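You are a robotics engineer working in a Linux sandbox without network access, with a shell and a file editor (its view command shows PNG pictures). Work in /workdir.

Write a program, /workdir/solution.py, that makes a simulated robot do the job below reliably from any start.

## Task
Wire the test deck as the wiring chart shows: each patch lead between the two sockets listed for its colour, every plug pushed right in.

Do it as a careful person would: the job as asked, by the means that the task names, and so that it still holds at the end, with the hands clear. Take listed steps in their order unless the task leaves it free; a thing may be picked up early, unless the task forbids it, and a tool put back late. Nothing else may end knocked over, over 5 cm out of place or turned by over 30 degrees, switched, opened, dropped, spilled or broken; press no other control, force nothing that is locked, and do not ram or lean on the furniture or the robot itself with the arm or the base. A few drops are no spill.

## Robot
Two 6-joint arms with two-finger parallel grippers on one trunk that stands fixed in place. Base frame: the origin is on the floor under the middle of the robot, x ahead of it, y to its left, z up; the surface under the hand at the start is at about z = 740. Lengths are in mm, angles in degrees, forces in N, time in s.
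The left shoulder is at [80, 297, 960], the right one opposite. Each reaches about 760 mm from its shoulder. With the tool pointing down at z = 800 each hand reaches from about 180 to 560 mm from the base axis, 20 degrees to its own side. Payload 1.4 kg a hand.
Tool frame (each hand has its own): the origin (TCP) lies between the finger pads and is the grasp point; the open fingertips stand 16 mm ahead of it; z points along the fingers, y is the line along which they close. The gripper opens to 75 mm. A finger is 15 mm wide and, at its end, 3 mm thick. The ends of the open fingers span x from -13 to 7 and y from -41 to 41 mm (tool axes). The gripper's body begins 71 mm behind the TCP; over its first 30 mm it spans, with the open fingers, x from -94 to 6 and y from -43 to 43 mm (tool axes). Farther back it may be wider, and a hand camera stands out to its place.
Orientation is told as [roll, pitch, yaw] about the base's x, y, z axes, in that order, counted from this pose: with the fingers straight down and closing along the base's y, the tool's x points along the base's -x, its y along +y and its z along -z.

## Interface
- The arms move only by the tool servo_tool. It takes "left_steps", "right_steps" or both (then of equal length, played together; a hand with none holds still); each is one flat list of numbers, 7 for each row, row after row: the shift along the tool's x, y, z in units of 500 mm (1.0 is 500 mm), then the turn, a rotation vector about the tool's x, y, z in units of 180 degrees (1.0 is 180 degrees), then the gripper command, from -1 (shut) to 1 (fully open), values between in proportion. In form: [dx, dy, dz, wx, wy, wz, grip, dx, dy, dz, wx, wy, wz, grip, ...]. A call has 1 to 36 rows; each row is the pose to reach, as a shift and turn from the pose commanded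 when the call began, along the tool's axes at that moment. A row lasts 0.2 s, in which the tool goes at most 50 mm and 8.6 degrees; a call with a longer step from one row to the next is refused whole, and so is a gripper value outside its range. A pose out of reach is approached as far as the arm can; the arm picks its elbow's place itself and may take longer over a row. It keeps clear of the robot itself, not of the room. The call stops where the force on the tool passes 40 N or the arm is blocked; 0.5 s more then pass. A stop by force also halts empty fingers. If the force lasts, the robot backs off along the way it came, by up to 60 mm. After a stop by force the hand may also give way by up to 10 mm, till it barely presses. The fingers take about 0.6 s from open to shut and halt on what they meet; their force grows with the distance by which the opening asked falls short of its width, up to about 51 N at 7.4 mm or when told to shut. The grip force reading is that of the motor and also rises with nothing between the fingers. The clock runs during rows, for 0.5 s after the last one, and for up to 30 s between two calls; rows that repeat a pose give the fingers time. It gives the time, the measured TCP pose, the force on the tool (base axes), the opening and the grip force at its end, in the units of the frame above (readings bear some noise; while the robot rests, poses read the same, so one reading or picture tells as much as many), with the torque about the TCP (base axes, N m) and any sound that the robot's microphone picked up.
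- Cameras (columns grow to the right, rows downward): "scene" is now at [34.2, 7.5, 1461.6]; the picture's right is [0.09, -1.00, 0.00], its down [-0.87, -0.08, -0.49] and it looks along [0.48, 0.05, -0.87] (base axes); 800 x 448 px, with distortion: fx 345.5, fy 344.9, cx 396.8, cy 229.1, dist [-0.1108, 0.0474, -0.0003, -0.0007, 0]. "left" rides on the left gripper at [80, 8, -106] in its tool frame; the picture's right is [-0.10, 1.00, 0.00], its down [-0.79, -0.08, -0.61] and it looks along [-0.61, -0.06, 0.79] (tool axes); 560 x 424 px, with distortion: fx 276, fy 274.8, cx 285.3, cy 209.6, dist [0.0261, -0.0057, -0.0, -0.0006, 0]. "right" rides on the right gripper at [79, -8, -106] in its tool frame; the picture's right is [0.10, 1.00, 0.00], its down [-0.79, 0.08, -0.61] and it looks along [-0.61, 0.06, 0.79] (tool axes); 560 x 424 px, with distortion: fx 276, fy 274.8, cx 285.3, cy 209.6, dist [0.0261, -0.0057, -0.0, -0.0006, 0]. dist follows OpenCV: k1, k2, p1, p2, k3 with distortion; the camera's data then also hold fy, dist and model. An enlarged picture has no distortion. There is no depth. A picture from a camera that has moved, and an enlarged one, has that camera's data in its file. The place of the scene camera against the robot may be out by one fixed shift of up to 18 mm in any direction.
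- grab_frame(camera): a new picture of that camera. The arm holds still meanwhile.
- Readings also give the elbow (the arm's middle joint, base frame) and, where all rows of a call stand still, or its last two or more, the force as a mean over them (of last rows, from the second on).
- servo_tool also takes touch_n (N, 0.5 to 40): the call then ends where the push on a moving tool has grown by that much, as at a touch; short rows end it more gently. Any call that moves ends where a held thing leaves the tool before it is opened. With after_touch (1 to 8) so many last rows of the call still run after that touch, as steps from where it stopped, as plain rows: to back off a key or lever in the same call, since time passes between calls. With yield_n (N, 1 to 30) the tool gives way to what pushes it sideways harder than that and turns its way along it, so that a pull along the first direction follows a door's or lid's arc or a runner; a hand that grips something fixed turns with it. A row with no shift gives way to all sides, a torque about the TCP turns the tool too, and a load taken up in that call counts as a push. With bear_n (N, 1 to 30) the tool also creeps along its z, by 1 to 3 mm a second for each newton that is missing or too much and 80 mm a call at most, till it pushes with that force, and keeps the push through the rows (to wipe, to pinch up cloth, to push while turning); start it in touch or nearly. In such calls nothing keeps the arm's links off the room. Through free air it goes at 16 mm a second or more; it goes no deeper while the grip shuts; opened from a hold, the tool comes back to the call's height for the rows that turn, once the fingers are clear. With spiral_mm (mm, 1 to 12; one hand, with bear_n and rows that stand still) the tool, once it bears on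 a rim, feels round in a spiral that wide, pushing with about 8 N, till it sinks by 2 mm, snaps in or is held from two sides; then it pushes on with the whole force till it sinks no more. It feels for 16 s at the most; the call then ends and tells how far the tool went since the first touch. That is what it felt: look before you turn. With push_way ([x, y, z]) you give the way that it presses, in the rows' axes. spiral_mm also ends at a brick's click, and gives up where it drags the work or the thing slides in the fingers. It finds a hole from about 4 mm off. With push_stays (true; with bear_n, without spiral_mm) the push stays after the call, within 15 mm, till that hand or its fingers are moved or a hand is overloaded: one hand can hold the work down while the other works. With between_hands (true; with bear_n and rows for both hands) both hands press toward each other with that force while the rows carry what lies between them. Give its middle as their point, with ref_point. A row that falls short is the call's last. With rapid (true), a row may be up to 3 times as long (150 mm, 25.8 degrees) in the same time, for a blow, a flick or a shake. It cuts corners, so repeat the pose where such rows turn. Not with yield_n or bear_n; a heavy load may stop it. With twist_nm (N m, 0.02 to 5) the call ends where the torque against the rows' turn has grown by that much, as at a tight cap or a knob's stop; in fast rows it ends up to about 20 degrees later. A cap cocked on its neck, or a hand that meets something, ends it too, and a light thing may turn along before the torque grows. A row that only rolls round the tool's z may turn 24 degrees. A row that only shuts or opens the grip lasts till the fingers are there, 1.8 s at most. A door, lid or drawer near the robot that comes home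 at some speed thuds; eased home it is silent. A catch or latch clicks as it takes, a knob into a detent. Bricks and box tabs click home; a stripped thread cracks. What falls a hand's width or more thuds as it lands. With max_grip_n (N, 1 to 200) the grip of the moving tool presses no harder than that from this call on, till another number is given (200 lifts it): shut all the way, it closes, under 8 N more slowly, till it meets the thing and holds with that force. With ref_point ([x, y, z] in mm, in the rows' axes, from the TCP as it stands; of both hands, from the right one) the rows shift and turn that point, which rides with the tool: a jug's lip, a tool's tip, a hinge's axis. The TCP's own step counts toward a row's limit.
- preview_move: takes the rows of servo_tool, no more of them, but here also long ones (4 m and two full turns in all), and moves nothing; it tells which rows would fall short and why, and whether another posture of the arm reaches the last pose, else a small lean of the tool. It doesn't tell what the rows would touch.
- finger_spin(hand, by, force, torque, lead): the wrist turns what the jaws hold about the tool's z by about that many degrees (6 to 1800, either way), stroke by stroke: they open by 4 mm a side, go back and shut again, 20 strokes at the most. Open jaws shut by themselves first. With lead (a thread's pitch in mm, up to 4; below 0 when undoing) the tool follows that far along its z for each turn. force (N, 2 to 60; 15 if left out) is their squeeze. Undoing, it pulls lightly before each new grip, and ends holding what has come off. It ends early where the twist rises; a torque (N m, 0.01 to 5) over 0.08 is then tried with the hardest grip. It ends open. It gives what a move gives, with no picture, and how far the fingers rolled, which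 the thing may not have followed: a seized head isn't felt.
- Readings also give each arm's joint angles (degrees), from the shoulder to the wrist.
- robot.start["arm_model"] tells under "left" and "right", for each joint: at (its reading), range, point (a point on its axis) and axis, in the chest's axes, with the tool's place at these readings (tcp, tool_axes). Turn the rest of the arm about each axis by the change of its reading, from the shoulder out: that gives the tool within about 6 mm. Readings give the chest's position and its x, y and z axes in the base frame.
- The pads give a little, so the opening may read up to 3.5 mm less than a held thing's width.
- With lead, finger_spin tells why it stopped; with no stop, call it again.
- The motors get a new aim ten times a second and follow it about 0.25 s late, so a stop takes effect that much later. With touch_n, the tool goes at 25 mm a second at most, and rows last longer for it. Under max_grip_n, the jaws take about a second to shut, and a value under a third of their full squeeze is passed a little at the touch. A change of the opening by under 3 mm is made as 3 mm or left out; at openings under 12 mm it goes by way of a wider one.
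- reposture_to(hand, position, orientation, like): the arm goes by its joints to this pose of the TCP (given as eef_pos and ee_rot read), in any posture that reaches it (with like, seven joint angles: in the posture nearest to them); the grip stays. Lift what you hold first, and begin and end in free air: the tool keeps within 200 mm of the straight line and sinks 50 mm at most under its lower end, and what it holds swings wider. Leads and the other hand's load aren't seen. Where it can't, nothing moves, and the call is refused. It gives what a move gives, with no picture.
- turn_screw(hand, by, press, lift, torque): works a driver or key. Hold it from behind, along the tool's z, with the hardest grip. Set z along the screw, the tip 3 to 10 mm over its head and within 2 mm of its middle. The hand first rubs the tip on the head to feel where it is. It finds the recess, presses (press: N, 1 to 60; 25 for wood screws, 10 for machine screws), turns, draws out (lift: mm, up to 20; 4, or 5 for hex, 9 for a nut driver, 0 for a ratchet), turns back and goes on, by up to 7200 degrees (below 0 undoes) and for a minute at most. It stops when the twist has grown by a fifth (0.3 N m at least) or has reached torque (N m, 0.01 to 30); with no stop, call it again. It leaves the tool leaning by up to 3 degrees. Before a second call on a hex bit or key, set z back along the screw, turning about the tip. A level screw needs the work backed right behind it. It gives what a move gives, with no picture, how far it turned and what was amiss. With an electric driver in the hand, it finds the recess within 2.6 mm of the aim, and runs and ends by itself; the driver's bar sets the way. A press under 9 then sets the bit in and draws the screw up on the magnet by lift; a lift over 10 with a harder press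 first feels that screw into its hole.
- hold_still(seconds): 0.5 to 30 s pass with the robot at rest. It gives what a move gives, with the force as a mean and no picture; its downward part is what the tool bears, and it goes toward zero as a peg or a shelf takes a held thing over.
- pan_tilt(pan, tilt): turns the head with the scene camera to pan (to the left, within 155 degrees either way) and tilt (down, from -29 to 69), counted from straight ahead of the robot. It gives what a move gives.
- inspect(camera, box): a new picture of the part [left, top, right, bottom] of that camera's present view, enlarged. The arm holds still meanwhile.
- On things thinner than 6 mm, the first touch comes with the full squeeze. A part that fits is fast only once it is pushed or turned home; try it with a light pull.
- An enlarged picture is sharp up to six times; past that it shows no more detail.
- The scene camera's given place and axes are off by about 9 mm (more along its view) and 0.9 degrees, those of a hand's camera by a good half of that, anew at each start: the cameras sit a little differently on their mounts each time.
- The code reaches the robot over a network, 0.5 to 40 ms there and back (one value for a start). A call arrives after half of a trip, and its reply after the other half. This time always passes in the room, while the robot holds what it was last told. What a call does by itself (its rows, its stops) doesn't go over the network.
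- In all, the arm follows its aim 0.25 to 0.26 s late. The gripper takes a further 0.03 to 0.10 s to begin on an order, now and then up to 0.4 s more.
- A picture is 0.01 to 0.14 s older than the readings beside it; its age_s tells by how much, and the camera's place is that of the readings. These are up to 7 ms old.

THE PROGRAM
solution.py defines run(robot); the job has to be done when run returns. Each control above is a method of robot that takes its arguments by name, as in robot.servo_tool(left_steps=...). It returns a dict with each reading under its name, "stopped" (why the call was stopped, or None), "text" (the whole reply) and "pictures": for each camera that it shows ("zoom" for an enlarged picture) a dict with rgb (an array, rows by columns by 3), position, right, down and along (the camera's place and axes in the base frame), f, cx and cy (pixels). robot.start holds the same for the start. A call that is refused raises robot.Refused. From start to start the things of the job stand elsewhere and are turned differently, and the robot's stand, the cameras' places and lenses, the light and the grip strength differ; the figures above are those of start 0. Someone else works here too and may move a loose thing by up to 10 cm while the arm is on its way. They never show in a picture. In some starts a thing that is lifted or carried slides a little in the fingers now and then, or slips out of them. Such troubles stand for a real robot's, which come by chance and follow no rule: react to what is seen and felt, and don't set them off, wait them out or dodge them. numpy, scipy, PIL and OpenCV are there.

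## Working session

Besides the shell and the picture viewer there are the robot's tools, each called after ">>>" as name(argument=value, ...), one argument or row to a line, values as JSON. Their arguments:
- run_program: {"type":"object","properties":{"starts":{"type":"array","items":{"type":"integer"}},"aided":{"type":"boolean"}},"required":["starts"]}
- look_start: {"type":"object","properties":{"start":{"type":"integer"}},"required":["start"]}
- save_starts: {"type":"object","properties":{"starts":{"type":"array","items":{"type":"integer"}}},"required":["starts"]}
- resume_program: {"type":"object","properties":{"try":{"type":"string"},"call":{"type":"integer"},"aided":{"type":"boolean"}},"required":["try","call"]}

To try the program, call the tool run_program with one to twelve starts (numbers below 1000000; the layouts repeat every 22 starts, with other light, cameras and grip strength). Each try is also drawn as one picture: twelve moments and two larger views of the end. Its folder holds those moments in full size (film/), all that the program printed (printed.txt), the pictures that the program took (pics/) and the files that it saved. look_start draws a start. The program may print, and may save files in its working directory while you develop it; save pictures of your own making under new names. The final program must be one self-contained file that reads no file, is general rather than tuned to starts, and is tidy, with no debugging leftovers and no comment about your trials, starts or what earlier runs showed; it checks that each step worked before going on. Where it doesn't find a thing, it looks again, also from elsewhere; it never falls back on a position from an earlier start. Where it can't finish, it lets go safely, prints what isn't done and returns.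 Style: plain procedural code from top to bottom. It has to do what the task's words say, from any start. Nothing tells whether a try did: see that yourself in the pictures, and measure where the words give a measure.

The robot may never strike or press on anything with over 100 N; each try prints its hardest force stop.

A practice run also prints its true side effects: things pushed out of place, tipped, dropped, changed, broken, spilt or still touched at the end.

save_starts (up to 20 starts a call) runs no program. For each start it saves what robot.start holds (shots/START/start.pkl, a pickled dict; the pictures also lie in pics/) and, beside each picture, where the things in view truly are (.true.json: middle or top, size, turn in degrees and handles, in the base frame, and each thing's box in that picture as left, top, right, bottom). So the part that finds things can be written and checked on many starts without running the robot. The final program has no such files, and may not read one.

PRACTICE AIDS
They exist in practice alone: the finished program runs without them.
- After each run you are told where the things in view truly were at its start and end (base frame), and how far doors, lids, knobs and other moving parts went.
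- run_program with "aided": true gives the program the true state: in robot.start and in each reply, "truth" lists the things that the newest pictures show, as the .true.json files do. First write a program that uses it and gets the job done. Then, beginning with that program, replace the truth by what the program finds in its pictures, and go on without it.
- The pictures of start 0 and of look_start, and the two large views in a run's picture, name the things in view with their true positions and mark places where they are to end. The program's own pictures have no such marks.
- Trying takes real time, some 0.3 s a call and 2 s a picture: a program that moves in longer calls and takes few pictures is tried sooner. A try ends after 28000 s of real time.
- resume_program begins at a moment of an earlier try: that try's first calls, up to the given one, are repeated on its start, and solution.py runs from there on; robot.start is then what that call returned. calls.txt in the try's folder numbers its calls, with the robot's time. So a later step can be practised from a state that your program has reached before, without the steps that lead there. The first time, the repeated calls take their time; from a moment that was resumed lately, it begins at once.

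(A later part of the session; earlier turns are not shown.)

```bash
cd /workdir && cat dev/p_arm.py dev/p_dbg.py
```

```text
# ---------------------------------------------------------------- the arms

# An arm's errors: 6 joint offsets, 6 sags under the hand's weight, and its camera's shift and turn on the mount.
USUAL_ERRORS = np.array([0] * 6 + [0, 0.2, 0.2, 0.9, 0.35, 0] + [0] * 6)
ERROR_SPREAD = np.array([1.5] * 6 + [0.01, 0.3, 0.3, 0.3, 0.3, 0.1] + [6] * 3 + [0.6] * 3)
# Friction makes each joint trail its command by about this angle, in the way that it last turned.
TRAIL = np.array([0.28, 0.7, 0.55, 0.4, 0.42, 0.37])
# Shaking the joints to and fro in this pattern frees them from their friction and hardly moves the fingertips.
SHAKE = TRAIL * [1, 1, -1, 1, 1, 1]
# Points of the gripper's outside and, last, the middle of its camera; and how far the hand bulges around each.
HAND = np.array([[x, side * y, z] for side in (-1, 1) for x, y, z in [
    (7, 16, 16), (-6, 16, 16), (7, 20, 0), (-20, 20, 0), (7, 26, -20), (-36, 26, -20), (-60, 34, -50),
    (7, 45, -71), (-45, 45, -71), (-94, 45, -71), (-94, 45, -101), (-90, 45, -170)]] + [[84, 0, -128]])
BULGE = np.append(np.zeros(len(HAND) - 1), 20)
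# The robot keeps its hands out of a box with this corner, and this far from the columns under its shoulders.
BODY_CORNER, COLUMN_RADIUS = np.array([160, 439, 872]), 58


class Setback(Exception):
    """A step didn't work; the message tells what."""


def chain(hand, joints):
    """The tool's pose at these joint angles, and the lever of the hand's weight about each joint."""
    side = SIDE[hand]
    links = [([60, 300 * side, 960], "z", -side, 0), ([20, 0, 0], "y", 1, 0), ([0, 0, 264], "y", 1, 90),
             ([245, 0, 60], "y", 1, 90), ([0, 0, -74], "x", side, 90), ([0, 0, 0], "z", side, 0)]
    point, axes, points, hinges = np.zeros(3), np.eye(3), [], []
    for (link, axis, sense, zero), angle in zip(links, joints):
        point = point + axes @ link
        points.append(point)
        hinges.append(sense * axes[:, "xyz".index(axis)])
        axes = axes @ turn(axis, sense * (angle - zero))
    arms, hinges = point + axes @ [-4, 0, -56] - points, np.array(hinges)
    return point + axes @ [-44, 0, -166.3], axes @ FINGERS_DOWN, (arms[:, 0] * hinges[:, 1] - arms[:, 1] * hinges[:, 0]) / 200


def joints_for(hand, position, axes):
    """The joint angles for a pose, or None if it is out of reach."""
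    side, forearm = SIDE[hand], np.hypot(245, 60)
    wrist = position + axes @ [-44, 0, -166.3] - [60, 300 * side, 960]
    m = turn("z", -bearing(wrist)) @ axes @ FINGERS_DOWN
    pitch = np.arctan2(m[0, 2], m[2, 2])
    out, up = length(wrist[:2]) - 20 + 74 * np.sin(pitch), wrist[2] + 74 * np.cos(pitch)
    span = np.hypot(out, up)
    if not 20 < span < 264 + forearm:
        return None
    shoulder = np.pi / 2 - np.arctan2(up, out) - np.arccos((264 ** 2 + span ** 2 - forearm ** 2) / (2 * 264 * span))
    elbow = np.pi - np.arccos((264 ** 2 + forearm ** 2 - span ** 2) / (2 * 264 * forearm)) + np.arctan2(60, 245)
    return np.degrees([-side * np.radians(bearing(wrist)), shoulder, elbow, pitch + np.pi - shoulder - elbow,
                       np.pi / 2 - side * np.arcsin(np.clip(m[1, 2], -1, 1)), side * np.arctan2(m[1, 0], m[1, 1])])


def true_pose(hand, joints, errors, base):
    position, axes, _ = chain(hand, joints + errors[:6] + errors[6:12] * chain(hand, joints)[2])
    return turn("z", base[3]) @ (position - [400, 0, 0]) + [400, 0, 0] + base[:3], turn("z", base[3]) @ axes


def read_joints(hand, position, axes):
    """What the joints read when the tool truly has this pose, or None if it is out of reach."""
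    back, errors = turn("z", -S.base[3]), S.errors[hand]
    joints = joints_for(hand, back @ (position - [400, 0, 0] - S.base[:3]) + [400, 0, 0], back @ axes)
    return None if joints is None else joints - errors[:6] - errors[6:12] * chain(hand, joints)[2]


def room(hand, position, axes):
    """How far the nearest joint stays from its limit in this pose (a stretched elbow counts half), or the hand from the robot's body."""
    joints = read_joints(hand, position, axes)
    if joints is None:
        return -90
    position, axes, _ = chain(hand, joints)
    points = abs(position + HAND @ axes.T)
    box = length(np.maximum(points - BODY_CORNER, 0))
    body = np.minimum(box, length(points[:, :2] - [60, 300]) - COLUMN_RADIUS) - BULGE
    return min(((joints - JOINT_LOW) / [1, 1, 2, 1, 1, 1]).min(), (JOINT_HIGH - joints).min(), body.min())


def joints_at(hand, goal):
    joints = read_joints(hand, *goal)
    if joints is None:
        raise Setback(f"the {hand} hand can't reach {goal[0].round()}")
    return joints


def joints_now(hand):
    axes = Rotation.from_euler("xyz", S.now[hand + "_ee_rot"], degrees=True).as_matrix() @ FINGERS_DOWN
    return joints_for(hand, np.array(S.now[hand + "_eef_pos"]), axes)


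def pose(hand):
    return true_pose(hand, joints_now(hand), S.errors[hand], S.base)


def outward(hand, point):
    return bearing(point - [60, 300 * SIDE[hand], 0])


def play(rows, **options):
    """Sends rows of (shift, turn) for each hand, with the grip that it has been given."""
    steps = {hand + "_steps": [float(x) for shift, angle in own for x in (*shift / 500, *angle / 180, S.opening[hand] / 37.5 - 1)]
             for hand, own in rows.items()}
    try:
        S.now = S.robot.servo_tool(**steps, **options)
    except S.robot.Refused as refusal:
        raise Setback(f"a move was refused: {refusal}") from refusal
    trace(rows, options)  #DBG
    if S.now["stopped"] or "bear_n" in options:
        S.lag.update(dict.fromkeys(rows, np.zeros(6)))


def stay(hand, count, **options):
    play({hand: [(np.zeros(3), np.zeros(3))] * count}, **options)


def set_grip(hand, opening, **options):
    S.opening[hand] = opening
    stay(hand, 3, **options)


def track_for(hand, waypoints, pace):
    """Poses to command, at most pace mm apart, that lead the trailing joints through the waypoints; and the last joint angles."""
    def near(a, b, step):
        return length(a[0] - b[0]) < step and np.trace(a[1].T @ b[1]) > 1 + 2 * np.cos(np.radians(8.3))

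    joints = joints_now(hand)
    track = [chain(hand, joints + S.lag[hand])[:2]]
    for goal in waypoints:
        target = joints_at(hand, goal)
        S.lag[hand] = np.clip(S.lag[hand] + 8 * (target - joints), -TRAIL, TRAIL)
        for count in range(2, 400):
            leg = [chain(hand, between + S.lag[hand])[:2] for between in np.linspace(joints, target, count)]
            if all(near(a, b, pace) for a, b in zip(leg, leg[1:])):
                break
        track, joints = track + (leg[1:] if near(track[-1], leg[1], 49) else leg), target
    return track, joints


def move(paths, pace=45, again=True):
    """Leads each of the hands through its list of poses."""
    tracks = {hand: track_for(hand, waypoints, pace) for hand, waypoints in paths.items()}
    count = max(len(track) for track, _ in tracks.values()) + 1
    for first in range(0, count - 1, 36):
        rows = {}
        for hand, (track, _) in tracks.items():
            (origin, start), *rest = (track + track[-1:] * count)[first:min(first + 37, count)]
            rows[hand] = [(start.T @ (position - origin), spin_between(start, axes)) for position, axes in rest]
        play(rows)
        if S.now["stopped"]:
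            raise Setback("a move was stopped")
    for hand, (_, target) in tracks.items():
        if length(pose(hand)[0] - paths[hand][-1][0]) > 25:
            if not again:
                raise Setback(f"the {hand} hand was held up")
            move({hand: paths[hand][-1:]}, 20, again=False)
            continue
        S.lag[hand] = np.clip(S.lag[hand] + np.clip(target - joints_now(hand), -0.6, 0.6), -TRAIL, TRAIL)
        tracelog("      miss", pose(hand)[0] - paths[hand][-1][0])  #DBG


def shake(hand, poses, sizes):
    """Leads the hand through poses that lie close together, shaking its joints by these multiples of their trail."""
    origin, start, _ = chain(hand, joints_now(hand) + S.lag[hand])
    targets = [joints_at(hand, goal) for goal in poses]
    track = [chain(hand, target + (-1) ** n * size * SHAKE) for n, (target, size) in enumerate(zip(targets, sizes))]
    play({hand: [(start.T @ (position - origin), spin_between(start, axes)) for position, axes, _ in track]})
    if S.now["stopped"]:
        raise Setback("a move was stopped")
    S.lag[hand] = targets[-1] - joints_now(hand)


def settle(hand, position, axes, within):
    """Shakes the soft arm into the pose, which it has nearly reached."""
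    for _ in range(3):
        shake(hand, [(position, axes)] * 10, [0, *np.linspace(2.5, 0.8, 8), 0])
        S.lag[hand], miss = np.zeros(6), length(pose(hand)[0] - position)
        tracelog("      settle", pose(hand)[0] - position)  #DBG
        if miss < within:
            return
    if miss > 5:
        raise Setback(f"something is in the {hand} hand's way")


def placed(view, position, axes, mount):
    """The view, which is given in the tool's frame, for a tool at this pose and a camera this far off its mount."""
    return {**view, "at": position + axes @ (view["at"] + mount[:3]), "axes": axes @ spin(mount[3:]) @ view["axes"]}


def tool_view(hand, box):
    """A new picture of the hand's camera, with the camera's nominal pose in the tool's frame."""
    reply = S.robot.inspect(camera=hand, box=box)
    S.truth = reply.get("truth")  #DBG
    view = as_view(reply["pictures"]["zoom"])
    position, axes, _ = chain(hand, joints_now(hand))
    S.mount[hand] = {"at": axes.T @ (view["at"] - position), "axes": axes.T @ view["axes"]}
    return {**view, **S.mount[hand]}


def look(hand, box=(0, 0, 560, 424)):
    return placed(tool_view(hand, list(box)), *pose(hand), S.errors[hand][12:])


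import pickle, time, sys
np.set_printoptions(precision=1, suppress=True, linewidth=250)
LOG = []
def log(*a):
    line = " ".join("%.2f" % x if isinstance(x, (float, np.floating)) else str(x) for x in a).replace("np.float64", "").replace("np.int64", "").replace("array", "")
    with open("log.txt", "a") as f: f.write(line + "\n")
def tracelog(*a):
    with open("trace.txt", "a") as f: f.write(" ".join(str(x) for x in a) + "\n")
def trace(rows, options):
    r = S.now
    with open("rows.pkl", "ab") as f: pickle.dump((S.robot.n, rows, options, {k: v for k, v in r.items() if k not in ("pictures", "truth")}), f)
    with open("trace.txt", "a") as f:
        for h in rows:
            p, R = pose(h)
            f.write("#%d t%.1f r%.0f %s n%d %s p%s e%s F%s op%.1f gf%.0f %s %s %s\n" % (S.robot.n, r["time_s"], time.time() - S.t0, h[0], len(rows[h]), sys._getframe(3).f_code.co_name, p, Rotation.from_matrix(R @ FINGERS_DOWN).as_euler("xyz", degrees=True),
                    np.array(r[h + "_contact_force"]), r[h + "_opening"], r[h + "_gripper_force"], {k: v for k, v in options.items() if k != "push_way"} or "", (r["stopped"] or "")[:110], (r.get("heard") or "") + "".join(" SHORT " + l[-90:] for l in r["text"].split("\n") if "out of reach" in l)))
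class Counted:
    def __init__(s, robot, n=0): s.robot, s.n, s.start, s.Refused = robot, n, robot.start, robot.Refused
    def __getattr__(s, name):
        def call(**kw):
            s.n += 1
            return getattr(s.robot, name)(**kw)
        return call
def dump(name, thing):
    pickle.dump(thing, open("%s.pkl" % name, "wb"))
def save_state(name):
    dump(name, {**{k: v for k, v in vars(S).items() if k not in ("robot", "now", "failed")}, "failed": [], "n": S.robot.n})
def load_state(robot, path):
    d = pickle.load(open(path, "rb")); vars(S).update(d); S.robot = Counted(robot, d["n"]); S.now = robot.start; S.t0 = time.time()
def true_plugs(colour):
    """truth in my world frame: (body middle, pin direction)"""
    out = []
    for t in getattr(S, "truth", None) or []:
        if t["name"] == colour + " banana plug":
            a, b = np.radians(t.get("yaw", 0) - 90), np.radians(t.get("tilt", 0))
            d = np.array([np.cos(a) * np.sin(b), np.sin(a) * np.sin(b), -np.cos(b)])
            Rb = turn("z", S.base[3])
            out.append((Rb @ (np.array(t["centre"]) - 4 * d - [400, 0, 0]) + [400, 0, 0] + S.base[:3], Rb @ d))
    return out
def held_truth(hand, colour):
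    p, R = pose(hand)
    return [(R.T @ (c - p), np.degrees(np.arccos((R.T @ d)[2]))) for c, d in true_plugs(colour) if length(c - p) < 40]
def held_log(hand, views, angle, held, sides=()):
    log("   held prior", angle, "->", held.angle, "centre", held.tip - 29 * held.way, "x", S.fit[0], "score", S.fit[1], "truth", held_truth(hand, S.colour))
    name = "held_%03d_%s" % (S.robot.n, S.colour)
    dump(name, dict(views=[placed(v, np.zeros(3), np.eye(3), S.errors[hand][12:]) for v in views], prior=angle, truth=held_truth(hand, S.colour), sides=sides, hand=hand))
    for n, v in enumerate(sides): cv2.imwrite(name.replace("held", "side%d" % n) + ".jpg", v["rgb"][:, :, ::-1])
    im = views[1]["rgb"][:, :, ::-1].copy()
    for p in S.fit[2]: cv2.circle(im, tuple(int(round(v)) for v in p), 1, (0, 255, 0), -1)
    cv2.imwrite(name + ".jpg", im)
def held_snap(hand, tag):
    v = tool_view(hand, [200, 92, 380, 227])
    name = "%s_%03d_%s" % (tag, S.robot.n, S.colour)
    dump(name, placed(v, np.zeros(3), np.eye(3), S.errors[hand][12:]))
    cv2.imwrite(name + ".jpg", v["rgb"][:, :, ::-1])
def overview(name):
    v = scene_views(on_deck([[x, y, 0] for x in (-240, 150) for y in (-380, 380)]), 1, 1)[0]
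    cv2.imwrite(name + ".jpg", v["rgb"][:, :, ::-1])
def fit_log(tag, view, count, *a):
    log("   " + tag, "#%d" % S.robot.n, *a)
    name = "%s_%04d_%s" % (tag, S.robot.n, S.colour)
    if SAVE: dump(name, {**view, "rgb": cv2.imencode(".jpg", view["rgb"], [1, 97])[1]})
    im = view["rgb"][:, :, ::-1].copy()
    for p in np.vstack(S.dots[-count:]): cv2.circle(im, tuple(int(round(v)) for v in p), 2, (0, 255, 0), -1)
    cv2.imwrite(name + ".jpg", im)
SAVE = False
def true_z(hand, tag):
    v = tool_view(hand, [200, 92, 380, 227])
    cv2.imwrite("%s_%04d_%s.jpg" % (tag, S.robot.n, S.colour), v["rgb"][:, :, ::-1])
    p = pose(hand)[0]
    t = sorted((length(np.array(t["centre"]) - p), t["centre"][2], t.get("tilt")) for t in S.truth or [] if t["name"] == S.colour + " banana plug")
    log("   " + tag, "#%d" % S.robot.n, *(t[0][1:] if t and t[0][0] < 60 else (-1, -1)))
```

```bash
cd /workdir && python3 dev/sm.py 037 -b | cut -c1-330 | head -150
```

```text
== 037_start53 [407.2 -46.6  -0.52 1084 3090.73 missing [] steps 18
bla #74 l12 c6(167,310,w158) |1,-1,100 p3.2 RG |0,12,11 p2.9 RG |-3,6,11 40>.!(se-782)
whi #302 r0 c0(-124,-221,w186) |0,7,91 p3.0 |8,5,0 p4.4 RG |-3,6,15 -30>ff.(st16) -30>ff.(st16) |-4,6,12 20>ff.......(st2)^^ |-3,3,18 70>f...!
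yel #914 r12 c3(-129,-158,w212) |8,8,82 p2.9 RG |2,8,12 -60>.!
ora #1035 r12r0a-25 c25(-86,-206,w282) |-7,17,102 p3.2 RG |-0,6,13 -60>.!(se-782)
== 037_start54 [430.9 68.2  -0.93 1109 2605.27 missing [] steps 23
pur #74 l12r15a-25 c29(197,323,w168) SB#83 its plug isn't between the fingers
pur #172 l12 c8(-118,102,w170) |11,6,77 p2.8 RG |0,7,27 10>..!
bla #242 l6 c1(106,280,w176) |1,6,98 p2.8 |-2,12,12 p2.8 RG |-1,5,11 40>.!(se-782)
red #427 l0 c3(-140,245,w132) |7,7,75 p2.8 RG |-2,8,10 60>.!
gre #750 r12r15 c9(168,-388,w148) |-6,6,104 p2.8 RG |1,5,11 -30>.!(se-782)
== 037_start55 [403.4 101.7  -0.91 1287 3475.65 missing [] steps 25
pur #133 l6 c7(-124,47,w180) |11,7,73 p3.1 RG |-2,7,12 40>ff.(st16) SB#185 something is in the left hand's way
pur #197 UNPLUG RG^^^ |0,6,12 70>.!
pur #232 l0 c0(-158,105,w66) |7,8,81 p2.7 RG |-4,8,11 30>ff.(st16) 30>ff.!
red #352 l0 c1(-142,128,w184) |11,5,69 p2.7 RG |-5,10,11 -60>.!
whi #524 l12 c27(-88,-244,w160) |2,-6,24q36 p0.0 |0,-6,24q35 p0.0 |0,-6,25q37 p0.0 |0,-6,24q36 SB#572 its plug couldn't be turned upright
whi #638 l0 c3(-165,-89,w76) |2,15,90 p3.1 RG |-4,11,13 40>.!
blu #794 r0 c0(-146,-111,w186) |10,8,73 p2.7 RG |-2,9,13 60>.!
yel #1012 l0 c5(-171,-80,w86) |1,11,89 p2.7 RG |-3,10,13 40>.!
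yel #1063 l6r15 c7(-120,54,w114) |-3,2,94 p2.7 |-4,6,11 60>ff.(st16) 60>.!(se1)
ora #1208 UNPLUG RG^^^ |-0,5,11 40>.!(se-782)
== 037_start56 [430.7 56.7  0.78 1244 3025.21 missing [3, 10] steps 28
pur #74 l12r15 c19(183,322,w166) SB#84 the left hand can't reach [608. 382. 819.]
pur #103 l12r15 c16(181,326,w164) |-4,6,103 p3.0 |-3,11,12 p2.9 RG |-3,5,9 70>..!
pur #175 l12 c8(-121,49,w204) |11,15,78 p3.0 RG |-2,6,26 SB#214 something is in the left hand's way
pur #228 l12 c4(-129,119,w138) |6,6,84 p2.9 RG |1,4,25 0>f!
red #336 l6 c2(-139,163,w160) |8,6,76 p2.9 RG |0,7,8 60>f..!
whi #536 l0 c5(-159,-43,w84) SB#538 it wasn't where it had been seen
whi #548 l-6 c30(-159,-43,w82) SB#550 it wasn't where it had been seen
whi #560 l6 c54(-159,-43,w82) SB#562 it wasn't where it had been seen
whi #614 r0X c44(-130,-342,w266) SB#621 a move was stopped
blu #816 r0r-15 c6(-114,-66,w298) |-3,10,92 p10.4 |0,11,11 p2.7 RG |-2,6,11 -30>.!
gre #950 r12r-15a25 c24(182,-355,w196) |-6,2,102 p2.7 RG |0,5,10 -30>..!(se-782)
gre #1004 r12 c15(-100,-197,w252) |-6,4,94 p2.9 RG |3,4,19 -20>f.!(se-782)
ora #1096 l0 c0(-146,-20,w86) |-3,6,89 p2.9 |-5,12,11 p2.9 RG |0,5,11 40>!(se-782)
ora #1164 UNPLUG RG^^ |1,5,10 40>.!(se-782)
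== 037_start57 [413.6 -11.1  -0.45 1314 4075.81 missing [] steps 24
pur #145 r0 c7(-85,-255,w200) |0,9,101 p2.8 |0,8,12 -60>ff.(st16) -60>.!
bla #221 l6 c1(113,275,w192) |1,6,96 p2.8 |-2,9,9 40>ff.(st-782) 40>f.!(se-782)
yel #608 r12 c3(-138,-188,w226) |6,7,81 p2.5 RG |-1,10,14 -60>ff.(st16) -60>.!
blu #779 r0 c0(-115,-240,w150) |1,6,90 p2.8 |2,5,11 -60>ff.(st16) -60>f.!
gre #903 r0 c2(-114,-217,w236) |8,15,79 p2.8 RG |1,7,12 -60>.!(se-782)
ora #1007 UNPLUG RG^^^^ |1,7,12 -30>ff.(st-782) -30>ff.(st-782) |2,10,10 20>ff.(st-782) 20>ff.(st-782) |2,9,1 -70>ff.(st-782)^^ SB#1103 its plug isn't between the fingers
ora #1166 UNPLUG RG^^^ |0,6,14 -30>.!(se-782)
ora #1201 UNPLUG RG^^^ |1,6,14 -30>.!(se-782)
ora #1235 l0r15a-25 c46(-109,-60,w110) |-3,4,88 p2.8 |-1,9,11 -60>.(st-782) -60>ff.(st-782) |-4,8,13 -10>....!(se-782)
== 037_start60 [373.7 -74.1  0.86 1149 2806.06 missing [] steps 27
pur #95 r12r15 c19(-166,61,w278) SB#108 the right hand can't get near [188. 14. 768
pur #171 r12r15 c12(-134,-194,w232) |4,14,89 p2.6 RG |-3,9,12 -60>.!
bla #285 l0 c13(-75,231,w182) SB#294 a move was stopped
bla #304 l-6 c38(-74,233,w178) SB#312 its plug isn't between the fingers
bla #322 l6 c59(-77,231,w184) SB#330 its plug isn't between the fingers
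bla #343 l-12 c3(-150,282,w168) SB#347 it wasn't where it had been seen
bla #357 l-18 c31(-150,282,w170) |4,4,61 p2.9 RG |-4,10,10 60>.!(se-782)
red #465 l-6 c16(-138,142,w196) SB#473 its plug isn't between the fingers
red #483 l-12r-15 c50(-139,137,w200) SB#491 its plug isn't between the fingers
red #501 l-6 c73(-140,134,w200) SB#509 its plug isn't between the fingers
whi #620 l-6 c16(-144,68,w184) |7,13,68 p2.9 RG |-2,9,12 40>..!(se2)
blu #704 r-12r15a-25 c30(-178,61,w278) |-3,12,82 p2.6 RG |-0,9,11 -30>.!
gre #868 r0r15 c10(-123,-196,w214) |1,19,90 p2.6 RG |-2,10,10 -60>.!(se-782)
ora #1084 r12r0a-25 c32(-81,-206,w296) SB#1092 its plug isn't between the fingers
== 037_start61 [416.8 68.4  -0.40 1118 2842.79 missing [] steps 22
pur #125 l6 c6(-126,65,w172) |10,6,79 p2.7 RG |-3,10,27 20>......!
bla #199 l12r-15a25 c35(213,231,w184) SB#208 its plug isn't between the fingers
whi #507 l0 c5(-166,-48,w82) |1,12,88 p2.7 RG |-3,9,12 40>.!
gre #624 r12 c4(164,-401,w162) |-8,7,105 p2.3 RG |2,4,14 -30>.!(se-782)
yel #786 r12r-15 c9(-120,-163,w208) |9,15,81 p2.7 RG |-2,9,29 -20>ff.(st16) -20>ff..!
ora #1071 l0 c1(-139,120,w118) |5,4,75 p2.7 RG |-2,7,12 60>.!(se-782)
== 037_start63 [491.7 114.1  -0.29 1231 3223.36 missing [] steps 25
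pur #74 l12r15a-25 c32(134,334,w162) SB#83 its plug isn't between the fingers
pur #174 l12 c7(-115,118,w180) |11,6,76 p2.5 RG |1,6,35 20>..!
red #283 l0 c5(-139,194,w152) SB#292 a move was stopped
red #302 l6 c26(-136,180,w172) |9,6,75 p2.5 RG |-3,6,11 60>..!
bla #393 l0r-15 c39(-128,-266,w220) |4,8,87 p2.5 |5,5,11 40>.......(st-782)^^^^ |4,5,11 -10>ff.(st-782) -10>.!(se-782)
bla #483 l0 c4(-120,216,w138) |3,13,77 p2.5 RG |1,10,10 m2 60>f..!(se-782)
gre #753 l12 c4(-135,76,w134) |-1,3,101 p2.8 |-0,3,28 30>.......(st-782)^^^ |0,2,31 -20>.!(se-782)
== 037_start68 [360.3 59.4  -0.21 1481 3619.21 missing [1, 9] steps 28
pur #124 UNPLUG RG^^^ |0,5,12 70>.!
pur #158 l12r0a-25 c22(-123,72,w146) |5,7,88 p2.5 RG |-0,6,11 50>.!
red #262 l18r-15a25bX c87(-135,113,w194) SB#270 something is in the left hand's way
red #280 UNPLUG RG^^ |-0,4,13 40>!
red #312 l6r0a-25 c27(-121,154,w138) |5,9,88 p2.7 RG |-1,8,12 -60>.......(st2)^^ |0,1,13 -10>.......(st2)^^^ |3,-4,13 p2.5 RG |-3,5,9 -100>.!
bla #467 r6bXC c57(164,-446,w0) SB#475 its plug isn't between the fingers
bla #509 r6bXC c57(182,-446,w0) SB#517 its plug isn't between the fingers
bla #551 r12bXC c60(207,-447,w0) SB#560 its plug isn't between the fingers
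bla #594 r0bXC c63(-91,-454,w0) SB#602 its plug isn't between the fingers
bla #636 r0bXC c56(133,-445,w0) SB#644 its plug isn't between the fingers
bla #678 r0bXC c58(113,-447,w0) SB#687 its plug isn't between the fingers
bla #721 r0bXC c56(86,-446,w0) SB#729 its plug isn't between the fingers
bla #763 r0bXC c63(-49,-453,w0) SB#771 its plug isn't between the fingers
whi #809 l0r-15a25 c25(-154,-42,w64) |-3,11,93 p3.1 RG |-3,9,12 40>.......(st2)^ |-1,5,15 -10>.!
whi #889 l-6r-15 c13(-139,186,w152) |-2,8,86 p2.7 |-2,12,13 p2.5 RG |-1,5,12 60>!
blu #990 r12r15 c15(-166,-83,w282) |-5,7,103 p2.7 RG |3,1,13 -30>.!
gre #1107 r12 c3(211,-376,w160) |-3,-0,103 p2.7 RG |-2,4,14 -30>..!(se-782)
yel #1276 r12 c3(-69,-226,w252) |10,18,83 p2.5 RG |3,3,8 -50>ff.(st16) -50>....!
ora #1433 l6r-15 c9(-54,227,w134) |-4,14,104 p2.9 RG |-2,5,13 50>.!(se-782)
== 037_start69 [441.5 58.1  0.00 1071 2824.11 missing [] steps 20
pur #74 l12 c4(124,354,w184) |-4,6,102 p2.8 RG |3,4,9 -70>.!
pur #129 r12 c7(-124,-31,w202) |11,15,83 p2.8 RG |1,6,12 60>f.!
whi #457 l0 c6(-132,242,w132) |7,7,75 p2.9 RG |-0,6,10 60>ff.(st16) 60>ff.!
gre #676 r12r15a-25 c26(200,-383,w172) |-7,2,103 p2.8 RG |-1,4,11 -30>.(st-782) -30>..!(se-782)
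yel #841 r12r-15 c10(-120,-185,w234) |1,9,87 p2.8 |4,6,27 -10>ff.(st16) -10>f.!
ora #985 l0 c1(-136,197,w142) SB#993 its plug isn't between the fingers
ora #1003 l12 c9(-125,149,w148) SB#1011 its plug isn't between the fingers
== 037_start71 [437.5 22.6  -0.09 1061 2704.80 missing [] steps 20
red #242 l12 c5(-130,178,w142) |5,6,87 p2.8 RG |-2,8,11 60>...!
blu #614 r0 c1(-96,-265,w204) |2,13,111 p2.6 RG |-2,9,13 -60>.!
gre #728 r0 c0(-134,-201,w210) |6,14,76 p2.6 RG |-0,7,12 -50>.!(se-782)
yel #831 r12 c3(-130,-166,w216) |7,8,86 p2.8 RG |-2,9,21 -30>ff.!
ora #899 r0 c0(92,-304,w180) |-1,5,90 p2.6 |-2,8,13 -30>.......(st-782)^^^^ |-2,3,17 20>.!(se-782)
ora #976 UNPLUG RG^^^^ |1,5,13 -30>...!(se-782)
== 037_start72 [436.9 -61.1  -0.32 1041 2577.12 missing [] steps 19
red #115 l0 c0(-151,208,w150) |5,7,79 p2.7 RG |-2,8,20 40>...!
pur #493 r12r15 c23(-117,-142,w140) |11,11,76 p3.0 RG |-0,6,11 -60>f.!
gre #694 r12r-15a25 c30(184,-352,w170) |-5,10,103 p3.3 RG |3,2,10 -30>!(se-782)
gre #744 r0 c1(-128,-200,w208) |10,14,75 p3.0 RG |-1,8,11 -60>.!(se-782)
yel #860 r6 c2(-119,-188,w204) |10,10,81 p2.7 RG |-1,9,11 -60>..!
ora #975 r12 c4(-132,-121,w210) |2,12,120 p6.3 RG |6,-3,9 p2.7 RG |-1,7,11 -60>.!(se-782)
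```

```bash
cd /workdir && grep -n -A14 "^black" runs/037_start68/log.txt | head -10; grep -n "black" runs/037_start68/log.txt | head -60; ls runs/037_start68 | grep -i black; ls runs/037_start68/pics | head; ls runs/037_start68/pics | wc -l
```

```text
174:black t=752 #467 right 6 0 True False find_cords cost 56.79 [ 164.4 -445.8] 0
175-   down [-1.2 -0.6 -0.8]
176-   grip 0.00 41.10
177-SETBACK black #475 its plug isn't between the fingers
178-   plugs black 0.09 160,436 w142 c0.33
179-   plugs black 0.56 504,337 w144 c0.02 | 0.54 471,297 w144 c0.01 | 0.24 724,-392 w0 c0.00
180-   plugs black 0.40 542,208 w130 c0.11 | 0.33 740,-389 w0 c0.00 | 0.29 498,343 w142 c0.31
181-   plugs black 0.44 466,293 w146 c0.04 | 0.37 493,199 w24 c0.49 | 0.33 489,244 w18 c0.57
182:black t=798 #509 right 6 0 True False find_cords cost 57.33 [ 182.4 -445.8] 0
183-   down [ 0.  -0.5  2. ]
65:   place black {'red': 951, 'whi': 48, 'blu': 0, 'gre': 0, 'yel': 0, 'ora': 0}
169:   place black {'whi': 0, 'blu': 0, 'gre': 0, 'yel': 0, 'ora': 0}
170:   plugs black 0.09 160,437 w142 c0.32
171:   plugs black 0.55 471,297 w144 c0.01 | 0.55 504,337 w144 c0.02 | 0.24 724,-392 w0 c0.00
172:   plugs black 0.37 545,209 w132 c0.19 | 0.25 486,192 w356 c0.54 | 0.22 495,345 w142 c0.30
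173:   plugs black 0.39 466,294 w146 c0.05 | 0.35 642,-411 w-8 c0.36 | 0.35 489,245 w20 c0.55
174:black t=752 #467 right 6 0 True False find_cords cost 56.79 [ 164.4 -445.8] 0
177:SETBACK black #475 its plug isn't between the fingers
178:   plugs black 0.09 160,436 w142 c0.33
179:   plugs black 0.56 504,337 w144 c0.02 | 0.54 471,297 w144 c0.01 | 0.24 724,-392 w0 c0.00
180:   plugs black 0.40 542,208 w130 c0.11 | 0.33 740,-389 w0 c0.00 | 0.29 498,343 w142 c0.31
181:   plugs black 0.44 466,293 w146 c0.04 | 0.37 493,199 w24 c0.49 | 0.33 489,244 w18 c0.57
182:black t=798 #509 right 6 0 True False find_cords cost 57.33 [ 182.4 -445.8] 0
185:SETBACK black #517 its plug isn't between the fingers
186:   plugs black 0.09 160,437 w142 c0.32
187:   plugs black 0.55 471,297 w144 c0.01 | 0.55 504,337 w144 c0.02 | 0.25 724,-392 w0 c0.00
188:   plugs black 0.43 543,204 w130 c0.10 | 0.34 741,-390 w0 c0.00 | 0.32 498,343 w142 c0.27
189:   plugs black 0.45 467,293 w146 c0.06 | 0.32 499,333 w146 c0.04 | 0.31 489,245 w18 c0.54
190:black t=845 #551 right 12 0 True False find_cords cost 59.68 [ 207.4 -446.7] 0
193:SETBACK black #560 its plug isn't between the fingers
194:   plugs black 0.09 160,437 w142 c0.32
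195:   plugs black 0.55 471,297 w144 c0.01 | 0.55 504,337 w144 c0.02 | 0.24 724,-392 w0 c0.00
196:   plugs black 0.38 538,213 w130 c0.21 | 0.30 613,567 w210 c0.00 | 0.30 491,192 w342 c0.48
197:   plugs black 0.48 466,293 w146 c0.05 | 0.35 489,244 w18 c0.55 | 0.35 493,199 w24 c0.49
198:black t=895 #594 right 0 0 True False find_cords cost 62.82 [ -90.6 -453.8] 0
201:SETBACK black #602 its plug isn't between the fingers
202:   plugs black 0.09 160,436 w142 c0.33
203:   plugs black 0.55 504,337 w144 c0.02 | 0.55 471,297 w144 c0.01 | 0.25 724,-392 w0 c0.00
204:   plugs black 0.46 546,211 w130 c0.11 | 0.30 488,193 w346 c0.43 | 0.26 497,344 w140 c0.34
205:   plugs black 0.44 466,293 w148 c0.05 | 0.37 493,199 w24 c0.49 | 0.35 200,-396 w180 c0.00
206:black t=941 #636 right 0 0 True False find_cords cost 55.72 [ 133.4 -444.9] 0
209:SETBACK black #644 its plug isn't between the fingers
210:   plugs black 0.09 160,437 w142 c0.32
211:   plugs black 0.55 471,297 w144 c0.01 | 0.54 504,337 w144 c0.02 | 0.24 724,-392 w0 c0.00
212:   plugs black 0.40 564,184 w140 c0.30 | 0.28 497,344 w142 c0.32 | 0.26 583,542 w90 c0.39
213:   plugs black 0.42 467,292 w146 c0.04 | 0.36 493,199 w24 c0.51 | 0.33 490,244 w18 c0.62
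214:black t=988 #678 right 0 0 True False find_cords cost 58.47 [ 113.4 -447. ] 0
217:SETBACK black #687 its plug isn't between the fingers
218:   plugs black 0.09 160,437 w142 c0.32
219:   plugs black 0.55 504,337 w144 c0.02 | 0.55 471,297 w144 c0.01 | 0.26 725,-392 w0 c0.00
220:   plugs black 0.32 550,224 w262 c0.36 | 0.32 736,-389 w0 c0.00 | 0.27 644,428 w194 c0.01
221:   plugs black 0.49 509,-174 w134 c0.00 | 0.44 466,292 w146 c0.05 | 0.34 498,332 w146 c0.04
222:black t=1037 #721 right 0 0 True False find_cords cost 55.64 [  86.4 -446.1] 0
225:SETBACK black #729 its plug isn't between the fingers
226:   plugs black 0.09 160,437 w142 c0.32
227:   plugs black 0.55 471,297 w144 c0.01 | 0.55 504,337 w144 c0.02 | 0.25 724,-392 w0 c0.00
228:   plugs black 0.33 546,204 w132 c0.16 | 0.33 498,343 w142 c0.27 | 0.23 478,-388 w0 c0.00
229:   plugs black 0.43 467,294 w146 c0.06 | 0.37 493,200 w24 c0.48 | 0.35 490,246 w20 c0.56
230:black t=1084 #763 right 0 0 True False find_cords cost 63.19 [ -48.6 -452.6] 0
233:SETBACK black #771 its plug isn't between the fingers
f_0442_black.jpg
f_0484_black.jpg
f_0526_black.jpg
f_0569_black.jpg
f_0611_black.jpg
f_0653_black.jpg
f_0696_black.jpg
f_0738_black.jpg
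o_0778_black.jpg
st_black_438.pkl
st_black_480.pkl
st_black_522.pkl
st_black_565.pkl
st_black_607.pkl
st_black_649.pkl
st_black_692.pkl
st_black_734.pkl
000_left.json
000_left.png
000_right.json
000_right.png
000_scene.json
000_scene.png
004_scene.json
004_scene.png
005_zoom.json
005_zoom.png
1090
```

```bash
cd /workdir && grep -n "colour_share" -A26 dev/p_chart.py | head -70; ls runs/037_start68/pics | sed -n 1,60p | tr '\n' ' '; sed -n 438,470p runs/037_start68/calls.txt | cut -c1-150
```

```text
11:def colour_share(rgb, colour, surround):
12-    """How much each pixel of a white-balanced picture looks like that colour; surround is the ground's brightness."""
13-    hue, _, top = np.moveaxis(cv2.cvtColor(rgb.astype(np.float32), cv2.COLOR_RGB2HSV), -1, 0)
14-    strength = (top - rgb.min(2)) / (top + 0.04)
15-    if colour == "white":
16-        return ramp(rgb.min(2) / surround, 1.05, 1.35) * ramp(strength, 0.35, 0.2)
17-    if colour == "black":
18-        return ramp(top / surround, 0.7, 0.45) * ramp(strength, 0.35, 0.2)
19-    middle, width, least = HUES[colour]
20-    return ramp(abs((hue - middle + 180) % 360 - 180), 1.3 * width, 0.7 * width) * ramp(strength, least - 0.06, least + 0.1)
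21-
22-
23-def number_shape(ink):
24-    """A printed number, cut to its bounds and brought to a standard size, with its width over its height."""
25-    _, parts, boxes, _ = cv2.connectedComponentsWithStats((ink > 0.5).astype(np.uint8))
26-    digits = np.isin(parts, [n for n, box in enumerate(boxes) if n and box[3] > 28 and box[2] > 8])
27-    if not digits.any():
28-        return np.zeros(576), 1.0
29-    x, y, width, height = cv2.boundingRect(digits.astype(np.uint8))
30-    shape = cv2.GaussianBlur(cv2.resize(ink[y:y + height, x:x + width], (24, 24), interpolation=cv2.INTER_AREA), (0, 0), 1).ravel()
31-    shape -= shape.mean()
32-    return shape / (length(shape) + 1e-6), width / height
33-
34-
35-def ink_of(picture):
36-    light = picture.mean(2)
37-    return ramp(light, np.percentile(light, 80), np.percentile(light, 3)).astype(np.float32)
--
85:    fits = np.array([colour_share(np.array([shades]), colour, 0.7)[0] for colour in COLOURS])
86-    _, fields = linear_sum_assignment(-fits)
87-    log('chart', likeness[rows, sockets].min(), (likeness.argmax(1) == sockets).all(), fits[range(8), fields].min())  #DBG
88-    if likeness[rows, sockets].min() < 0.5:
89-        return None
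90-    ends = cv2.perspectiveTransform(np.array([[[20.0, 280], [1230, 280]]]), np.linalg.inv(square))[0]
91-    on_plane = np.array([grid[0, 0] + (grid[0, 1] - grid[0, 0]) * u + (grid[1, 0] - grid[0, 0]) * v for u, v in ends])
92-    corners = onto_level(views[0], project(views[0], on_plane), TABLE_Z)
93-    return {colour: tuple(sockets[2 * n:2 * n + 2]) for colour, n in zip(COLOURS, fields)}, corners
000_left.json 000_left.png 000_right.json 000_right.png 000_scene.json 000_scene.png 004_scene.json 004_scene.png 005_zoom.json 005_zoom.png 006_zoom.json 006_zoom.png 007_zoom.json 007_zoom.png 008_zoom.json 008_zoom.png 009_zoom.json 009_zoom.png 010_zoom.json 010_zoom.png 011_zoom.json 011_zoom.png 012_zoom.json 012_zoom.png 013_zoom.json 013_zoom.png 014_zoom.json 014_zoom.png 016_zoom.json 016_zoom.png 019_zoom.json 019_zoom.png 021_zoom.json 021_zoom.png 024_zoom.json 024_zoom.png 026_zoom.json 026_zoom.png 028_zoom.json 028_zoom.png 031_zoom.json 031_zoom.png 033_zoom.json 033_zoom.png 035_zoom.json 035_zoom.png 038_zoom.json 038_zoom.png 042_zoom.json 042_zoom.png 044_zoom.json 044_zoom.png 047_zoom.json 047_zoom.png 049_zoom.json 049_zoom.png 051_zoom.json 051_zoom.png 054_zoom.json 054_zoom.png 438 727.1 s inspect
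439 728.0 s servo_tool
440 728.0 s inspect
441 728.1 s inspect
442 728.1 s inspect
443 728.1 s inspect
444 730.8 s servo_tool
445 730.8 s inspect
446 730.8 s inspect
447 730.8 s inspect
448 730.9 s inspect
449 730.9 s inspect
450 730.9 s inspect
451 730.9 s inspect
452 730.9 s inspect
453 730.9 s inspect
454 736.0 s servo_tool
455 736.0 s inspect
456 738.5 s servo_tool
457 738.5 s inspect
458 740.4 s servo_tool
459 740.4 s inspect
460 741.9 s servo_tool
461 746.6 s servo_tool
462 746.6 s inspect
463 749.1 s servo_tool
464 749.1 s inspect
465 750.8 s servo_tool
466 750.8 s inspect
467 752.2 s servo_tool
468 758.1 s servo_tool
469 758.1 s inspect
470 759.4 s servo_tool
```

```bash
cd /workdir && cat dev/p_deck.py dev/p_setup.py
```

```text
# ---------------------------------------------------------------- the deck

PRINT_STEP = 0.5
PRINT_GRID = level_grid((-100, 136), (-196, 196), 0, PRINT_STEP)
MARKS = np.array([socket + [ahead, 0, 0] for socket in SOCKETS for ahead in (0, -19, 22)])


def socket_pattern(radius):
    """A socket's brightness by the distance from its middle: a dark disc with a bright ring."""
    return (np.clip(radius - 6, 0, 1) + 0.5 * np.exp(-(radius - 2.7) ** 2)).astype(np.float32)


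def find_deck(views):
    """The deck's origin and axes from its two rows of sockets, or None."""
    grid = level_grid((220, 720), (-420, 450), DECK_Z)
    picture = np.pad(grey(sample(views, grid)[0]), 10, mode="edge")
    score = cv2.matchTemplate(picture, socket_pattern(np.hypot(*np.mgrid[-10:11, -10:11])), cv2.TM_CCOEFF_NORMED)
    spots = np.array([grid[row, col] for row, col, _ in peaks(score, 40, 15)])
    hits, seen = np.zeros(16, bool), None
    for first in spots:
        for span in first - spots:
            apart = round(length(span) / 44)
            if not 3 <= apart <= 7 or span[1] < 1.2 * abs(span[0]):
                continue
            axes = turn("z", bearing(span) - 90) * length(span) / (44 * apart)
            for n in (0, 8):
                gaps = length((first + (SOCKETS - SOCKETS[n]) @ axes.T)[:, None] - spots)
                if (gaps.min(1) < 5).sum() > hits.sum():
                    hits, seen = gaps.min(1) < 5, spots[gaps.argmin(1)]
    if hits.sum() < 13:
        return None
    fit = least_squares(lambda p: (SOCKETS[hits] @ turn("z", p[2]).T + [p[0], p[1], DECK_Z] - seen[hits]).ravel(), [*seen[hits].mean(0)[:2], 0])
    return np.array([*fit.x[:2], DECK_Z]), turn("z", fit.x[2])


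def register(view, pattern, marks, searches, slack, least=4):
    """The view with its pose corrected so that the pattern's marks fall where it shows them, or None if it shows too few.

    searches are the distances within which the marks are sought, pass by pass; slack is how far the pose may be off.
    """
    start, change, about = view, np.zeros(6), view["at"] + 140 * view["axes"][:, 2]

    def changed(c):
        return {**start, "at": about + spin(c[3:]) @ (start["at"] - about) + c[:3], "axes": spin(c[3:]) @ start["axes"]}

    for search in searches:
        rough = search > 15
        pad, half = int(search / PRINT_STEP), int((21 if rough else 10) / PRINT_STEP)
        grid = level_grid((-100 - search, 136 + search), (-196 - search, 196 + search), 0, PRINT_STEP)
        picture, seen = sample([view], on_deck(grid))
        picture, points, pixels = grey(picture), [], []
        for mark in SOCKETS if rough else marks:
            row, col = np.round((PRINT_GRID[0, 0, :2] - mark[:2]) / PRINT_STEP).astype(int) - half
            if seen[row + pad:row + pad + 2 * half, col + pad:col + pad + 2 * half].mean() < (0.5 if rough else 0.98):
                continue
            place, value = summit(cv2.matchTemplate(picture[row:row + 2 * (half + pad), col:col + 2 * (half + pad)],
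                                                    pattern[row:row + 2 * half, col:col + 2 * half], cv2.TM_CCOEFF_NORMED))
            if value > (0.5 if rough else 0.7):
                points.append(on_deck(mark))
                pixels.append(project(view, on_deck(mark - np.append((place - pad) * PRINT_STEP, 0))))
        if len(points) < least:
            return None
        points, pixels = np.array(points), np.array(pixels)

        def misses(c):
            return (onto_level(changed(c), pixels, DECK_Z) - points)[:, :2]

        if rough:
            shifts = misses(change)
            change[:2] -= shifts[(length(shifts[:, None] - shifts) < 16).sum(1).argmax()]
        change = least_squares(lambda c: np.append(np.arcsinh(misses(c) / (search / 12)), c / np.repeat(slack, 3)), change, loss="soft_l1").x
        view = changed(change)
    matched = (length(misses(change)) < 1).sum()
    return {**view, "matched": matched} if matched >= least else None


# ---------------------------------------------------------------- getting to know the place

def rest_pose(hand):
    return np.array([160, 615 * SIDE[hand], 1010]), facing(60 * SIDE[hand], 15)


def scene_views(points, across, down):
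    """Enlarged pictures of the scene camera that cover the points, in tiles."""
    camera, reach = as_view(S.scene), S.scene["dist"]
    xy = (project(camera, np.array(points, float)) - camera["centre"]) / camera["f"]
    square = (xy ** 2).sum(1, keepdims=True)
    pixels = camera["centre"] + camera["f"] * xy * (1 + reach[0] * square + reach[1] * square ** 2)
    size = np.ptp(pixels, axis=0) / [across, down]
    half = np.maximum(size / 2 + 5, (size[::-1] / 2 + 5) * [800 / 448, 448 / 800])
    views = []
    for tile in np.ndindex(across, down):
        middle = np.clip(pixels.min(0) + size * np.add(tile, 0.5), half, [800, 448] - half)
        reply = S.robot.inspect(camera="scene", box=[int(x) for x in (*middle - half, *middle + half)])
        views.append({**as_view(reply["pictures"]["zoom"]), **S.scene_pose})
    return views


def table_views():
    return scene_views([[x, y, TABLE_Z] for x in (160, 800) for y in (-560, 0, 640)], 3, 3)


def deck_view():
    return scene_views(on_deck([[x, y, 0] for x in (-100, 136) for y in (-200, 200)]), 1, 1)[0]


def survey(tilt):
    """Finds the deck and reads the chart with the scene camera; tells whether that worked."""
    S.now = S.robot.pan_tilt(pan=0, tilt=tilt)
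    S.scene, S.scene_pose = S.robot.grab_frame(camera="scene")["pictures"]["scene"], {}
    views = table_views()
    deck = find_deck(views)
    if deck is None:
        return False
    S.deck_origin, S.deck_axes = deck
    close = register(deck_view(), socket_pattern(np.min([length(PRINT_GRID - socket) for socket in SOCKETS], 0)), SOCKETS, (7, 3), (20, 3))
    if close is None:
        return False
    S.scene_pose = {"at": close["at"], "axes": close["axes"]}
    views = [{**view, **S.scene_pose} for view in views]
    picture = sample([close], on_deck(PRINT_GRID))[0]
    S.deck_print, S.white["scene"] = grey(picture), np.median(picture[60:-60, 60:-60].reshape(-1, 3), 0)
    chart = read_chart(views)
    if chart is None:
        return False
    S.wiring, S.chart_corners = chart
    return True


def fingertips(views):
    """The pixels of the open fingers' tips, in pictures of one hand's camera with different things behind them."""
    light = np.max([view["rgb"].max(2) for view in views], 0).astype(np.float32)
    tips = []
    for side in (-1, 1):
        left, top = project(views[0], np.array([6, 39 * side, 16])).astype(int) - 36
        window = cv2.resize(light[top:top + 90, left:left + 72], None, fx=4, fy=4, interpolation=cv2.INTER_CUBIC)
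        _, parts, boxes, _ = cv2.connectedComponentsWithStats((window < np.mean(np.percentile(window, (2, 85)))).astype(np.uint8))
        rows, cols = np.nonzero(parts == 1 + boxes[1:, 4].argmax())
        tips.append([left + (cols[rows < rows.min() + 8].mean() - 1.5) / 4, top + (rows.min() - 2) / 4])
    return np.array(tips)


def fit_errors(sightings, tips):
    """Finds the arms' errors, and the base's against the deck, that explain where the hands' cameras were seen to be."""
    def split(x):
        return {"left": x[:18], "right": x[18:36]}, x[36:]

    def misses(x):
        errors, base = split(x)
        parts = [(errors[hand] - USUAL_ERRORS) / ERROR_SPREAD for hand in SIDE] + [base / [15, 15, 1.5, 1]]
        for hand, joints, nominal, seen in sightings:
            view = placed(nominal, *true_pose(hand, joints, errors[hand], base), errors[hand][12:])
            off = view["at"] - seen["at"] + 140 * (view["axes"][:, 2] - seen["axes"][:, 2])
            parts += [off / 0.7, np.degrees(cv2.Rodrigues(view["axes"].T @ seen["axes"])[0].ravel()) / 0.2]
        for hand, (nominal, pixels) in tips.items():
            view = placed(nominal, np.zeros(3), np.eye(3), errors[hand][12:])
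            parts.append((project(view, np.array([[6, -39, 16], [6, 39, 16]])) - pixels).ravel() / 0.4)
        return np.concatenate(parts)

    fit = least_squares(misses, np.concatenate([S.errors["left"], S.errors["right"], S.base]), loss="soft_l1", f_scale=2, max_nfev=12)
    S.errors, S.base = split(fit.x)
    if tips: log("fit", len(sightings), abs(fit.fun[40:]).max(), fit.fun[40:].std(), fit.fun[-8:], "\n", S.errors["left"], "\n", S.errors["right"], S.base)  #DBG


def calibrate():
    """Shows each hand's camera the deck in several postures to learn where the hands truly are; tells whether that worked."""
    sightings, tips = [], {}
    for hand, side in SIDE.items():
        anchor = np.array([S.deck_origin[0] - 90, side * max(side * S.deck_origin[1] + 70, 40), 0])
        views, colours = [], []
        for x, y, z, heading, lean, roll in [(0, 20, 920, -25, 5, 0), (-10, 40, 870, -60, 0, 0), (30, -60, 900, 20, 20, 0), (30, -20, 900, -20, 20, 25),
                                             (40, 30, 835, -10, 22, 0), (110, -10, 840, -35, 25, 0), (20, -50, 880, -25, 50, 0),
                                             (20, 0, 900, -20, 20, -25), (-30, 70, 950, -30, 0, 0), (70, 20, 960, -30, 30, 0)]:
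            goal = anchor + [x, y * side, z], facing(heading * side, lean, roll * side)
            if room(hand, *goal) < 4:
                continue
            with suppress(Setback):
                move({hand: [goal]})
            views.append(tool_view(hand, [0, 0, 560, 424]))
            guess = placed(views[-1], *pose(hand), S.errors[hand][12:])
            seen = register(guess, S.deck_print, MARKS, (12, 6, 3) if colours else (55, 12, 6, 3), (20, 8))
            0 and log("  sight", hand, None if seen is None else (seen["matched"], seen["at"] - guess["at"]))  #DBG
            if seen is not None and seen["matched"] >= (15 if colours else 24):
                sightings.append((hand, joints_now(hand), views[-1], seen))
                picture, shown = sample([seen], on_deck(level_grid((-80, 110), (-170, 170), 0, 3)))
                light = picture[shown]
                colours.append(np.median(light[light.sum(1) > np.median(light.sum(1))], 0))
                if len(colours) in (1, 3):
                    fit_errors(sightings, {})
        move({hand: [rest_pose(hand)]})
        if len(colours) < 4:
            return False
        S.white[hand], tips[hand] = np.median(colours, 0), (views[0], fingertips(views))
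        0 and log("white", (np.array(colours) / S.white[hand]).round(2).tolist())  #DBG
    fit_errors(sightings, tips)
    return True
```

```bash
cd /workdir && ls runs/037_start68/pics | grep -E "^4[4-6]" | tr '\n' ' '; cat dev/mont.py; cat dev/t33.py | head -40
```

```text
446_zoom.json 446_zoom.png 451_zoom.json 451_zoom.png 460_zoom.json 460_zoom.png 465_zoom.json 465_zoom.png 469_zoom.json 469_zoom.png import sys,cv2,numpy as np
d=sys.argv[1]; cols=int(sys.argv[2]); w=int(sys.argv[3]); ims=[]
for n in sys.argv[4:]:
    im=cv2.imread(f'{d}/{n}.png' if not n.endswith('.png') and not n.endswith('.jpg') else (n if n.startswith('/') else f'{d}/{n}'))
    if im is None: print('missing',n); continue
    im=cv2.resize(im,(w,int(im.shape[0]*w/im.shape[1])),interpolation=cv2.INTER_AREA)
    cv2.putText(im,n.split('/')[-1],(4,14),0,.5,(0,255,255),1); ims.append(im)
rows=[]
for i in range(0,len(ims),cols):
    r=ims[i:i+cols]; H=max(x.shape[0] for x in r)
    r=[np.pad(x,((0,H-x.shape[0]),(0,0),(0,0))) for x in r]+[np.zeros((H,w,3),np.uint8)]*(cols-len(r))
    rows.append(np.hstack(r))
cv2.imwrite('/workdir/dev/v.png',np.vstack(rows))
import glob,re,time
src=open('solution.py').read(); exec(src)
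log=lambda *a:None
for d in sorted(glob.glob('runs/03[12]*')):
    st=pickle.load(open(sorted(glob.glob(d+'/st_*'))[0],'rb')); vars(S).update(st); S.failed=[]
    out=[]
    for hand,taker in product(SIDE,SIDE):
        side=SIDE[taker]; across=side * (180 if hand == taker else 50) - S.deck_origin[1]
        for aside,h in ((85,880),(0,768)):
            want=on_deck([STRIP, across-335*side+aside*side, h-DECK_Z]); p,a=above(hand,want,90*side)
            out.append('%s%s:%d/%d/c%d'%(hand[0],taker[0],length(p-want),np.degrees(np.arccos(-a[2,2])),clearance(p,a)))
    print(d[-2:],S.deck_origin[:2].round(),*out)
print(lead_order())
for n,h,w in ((0,'left',60),(8,'left',35),(7,'right',-60),(15,'right',-35)):
    tried=[]
    for a in range(4): tried.append(socket_heading(h,HOLDS[0],n,w,tried)[1])
    print(n+1,tried)
```

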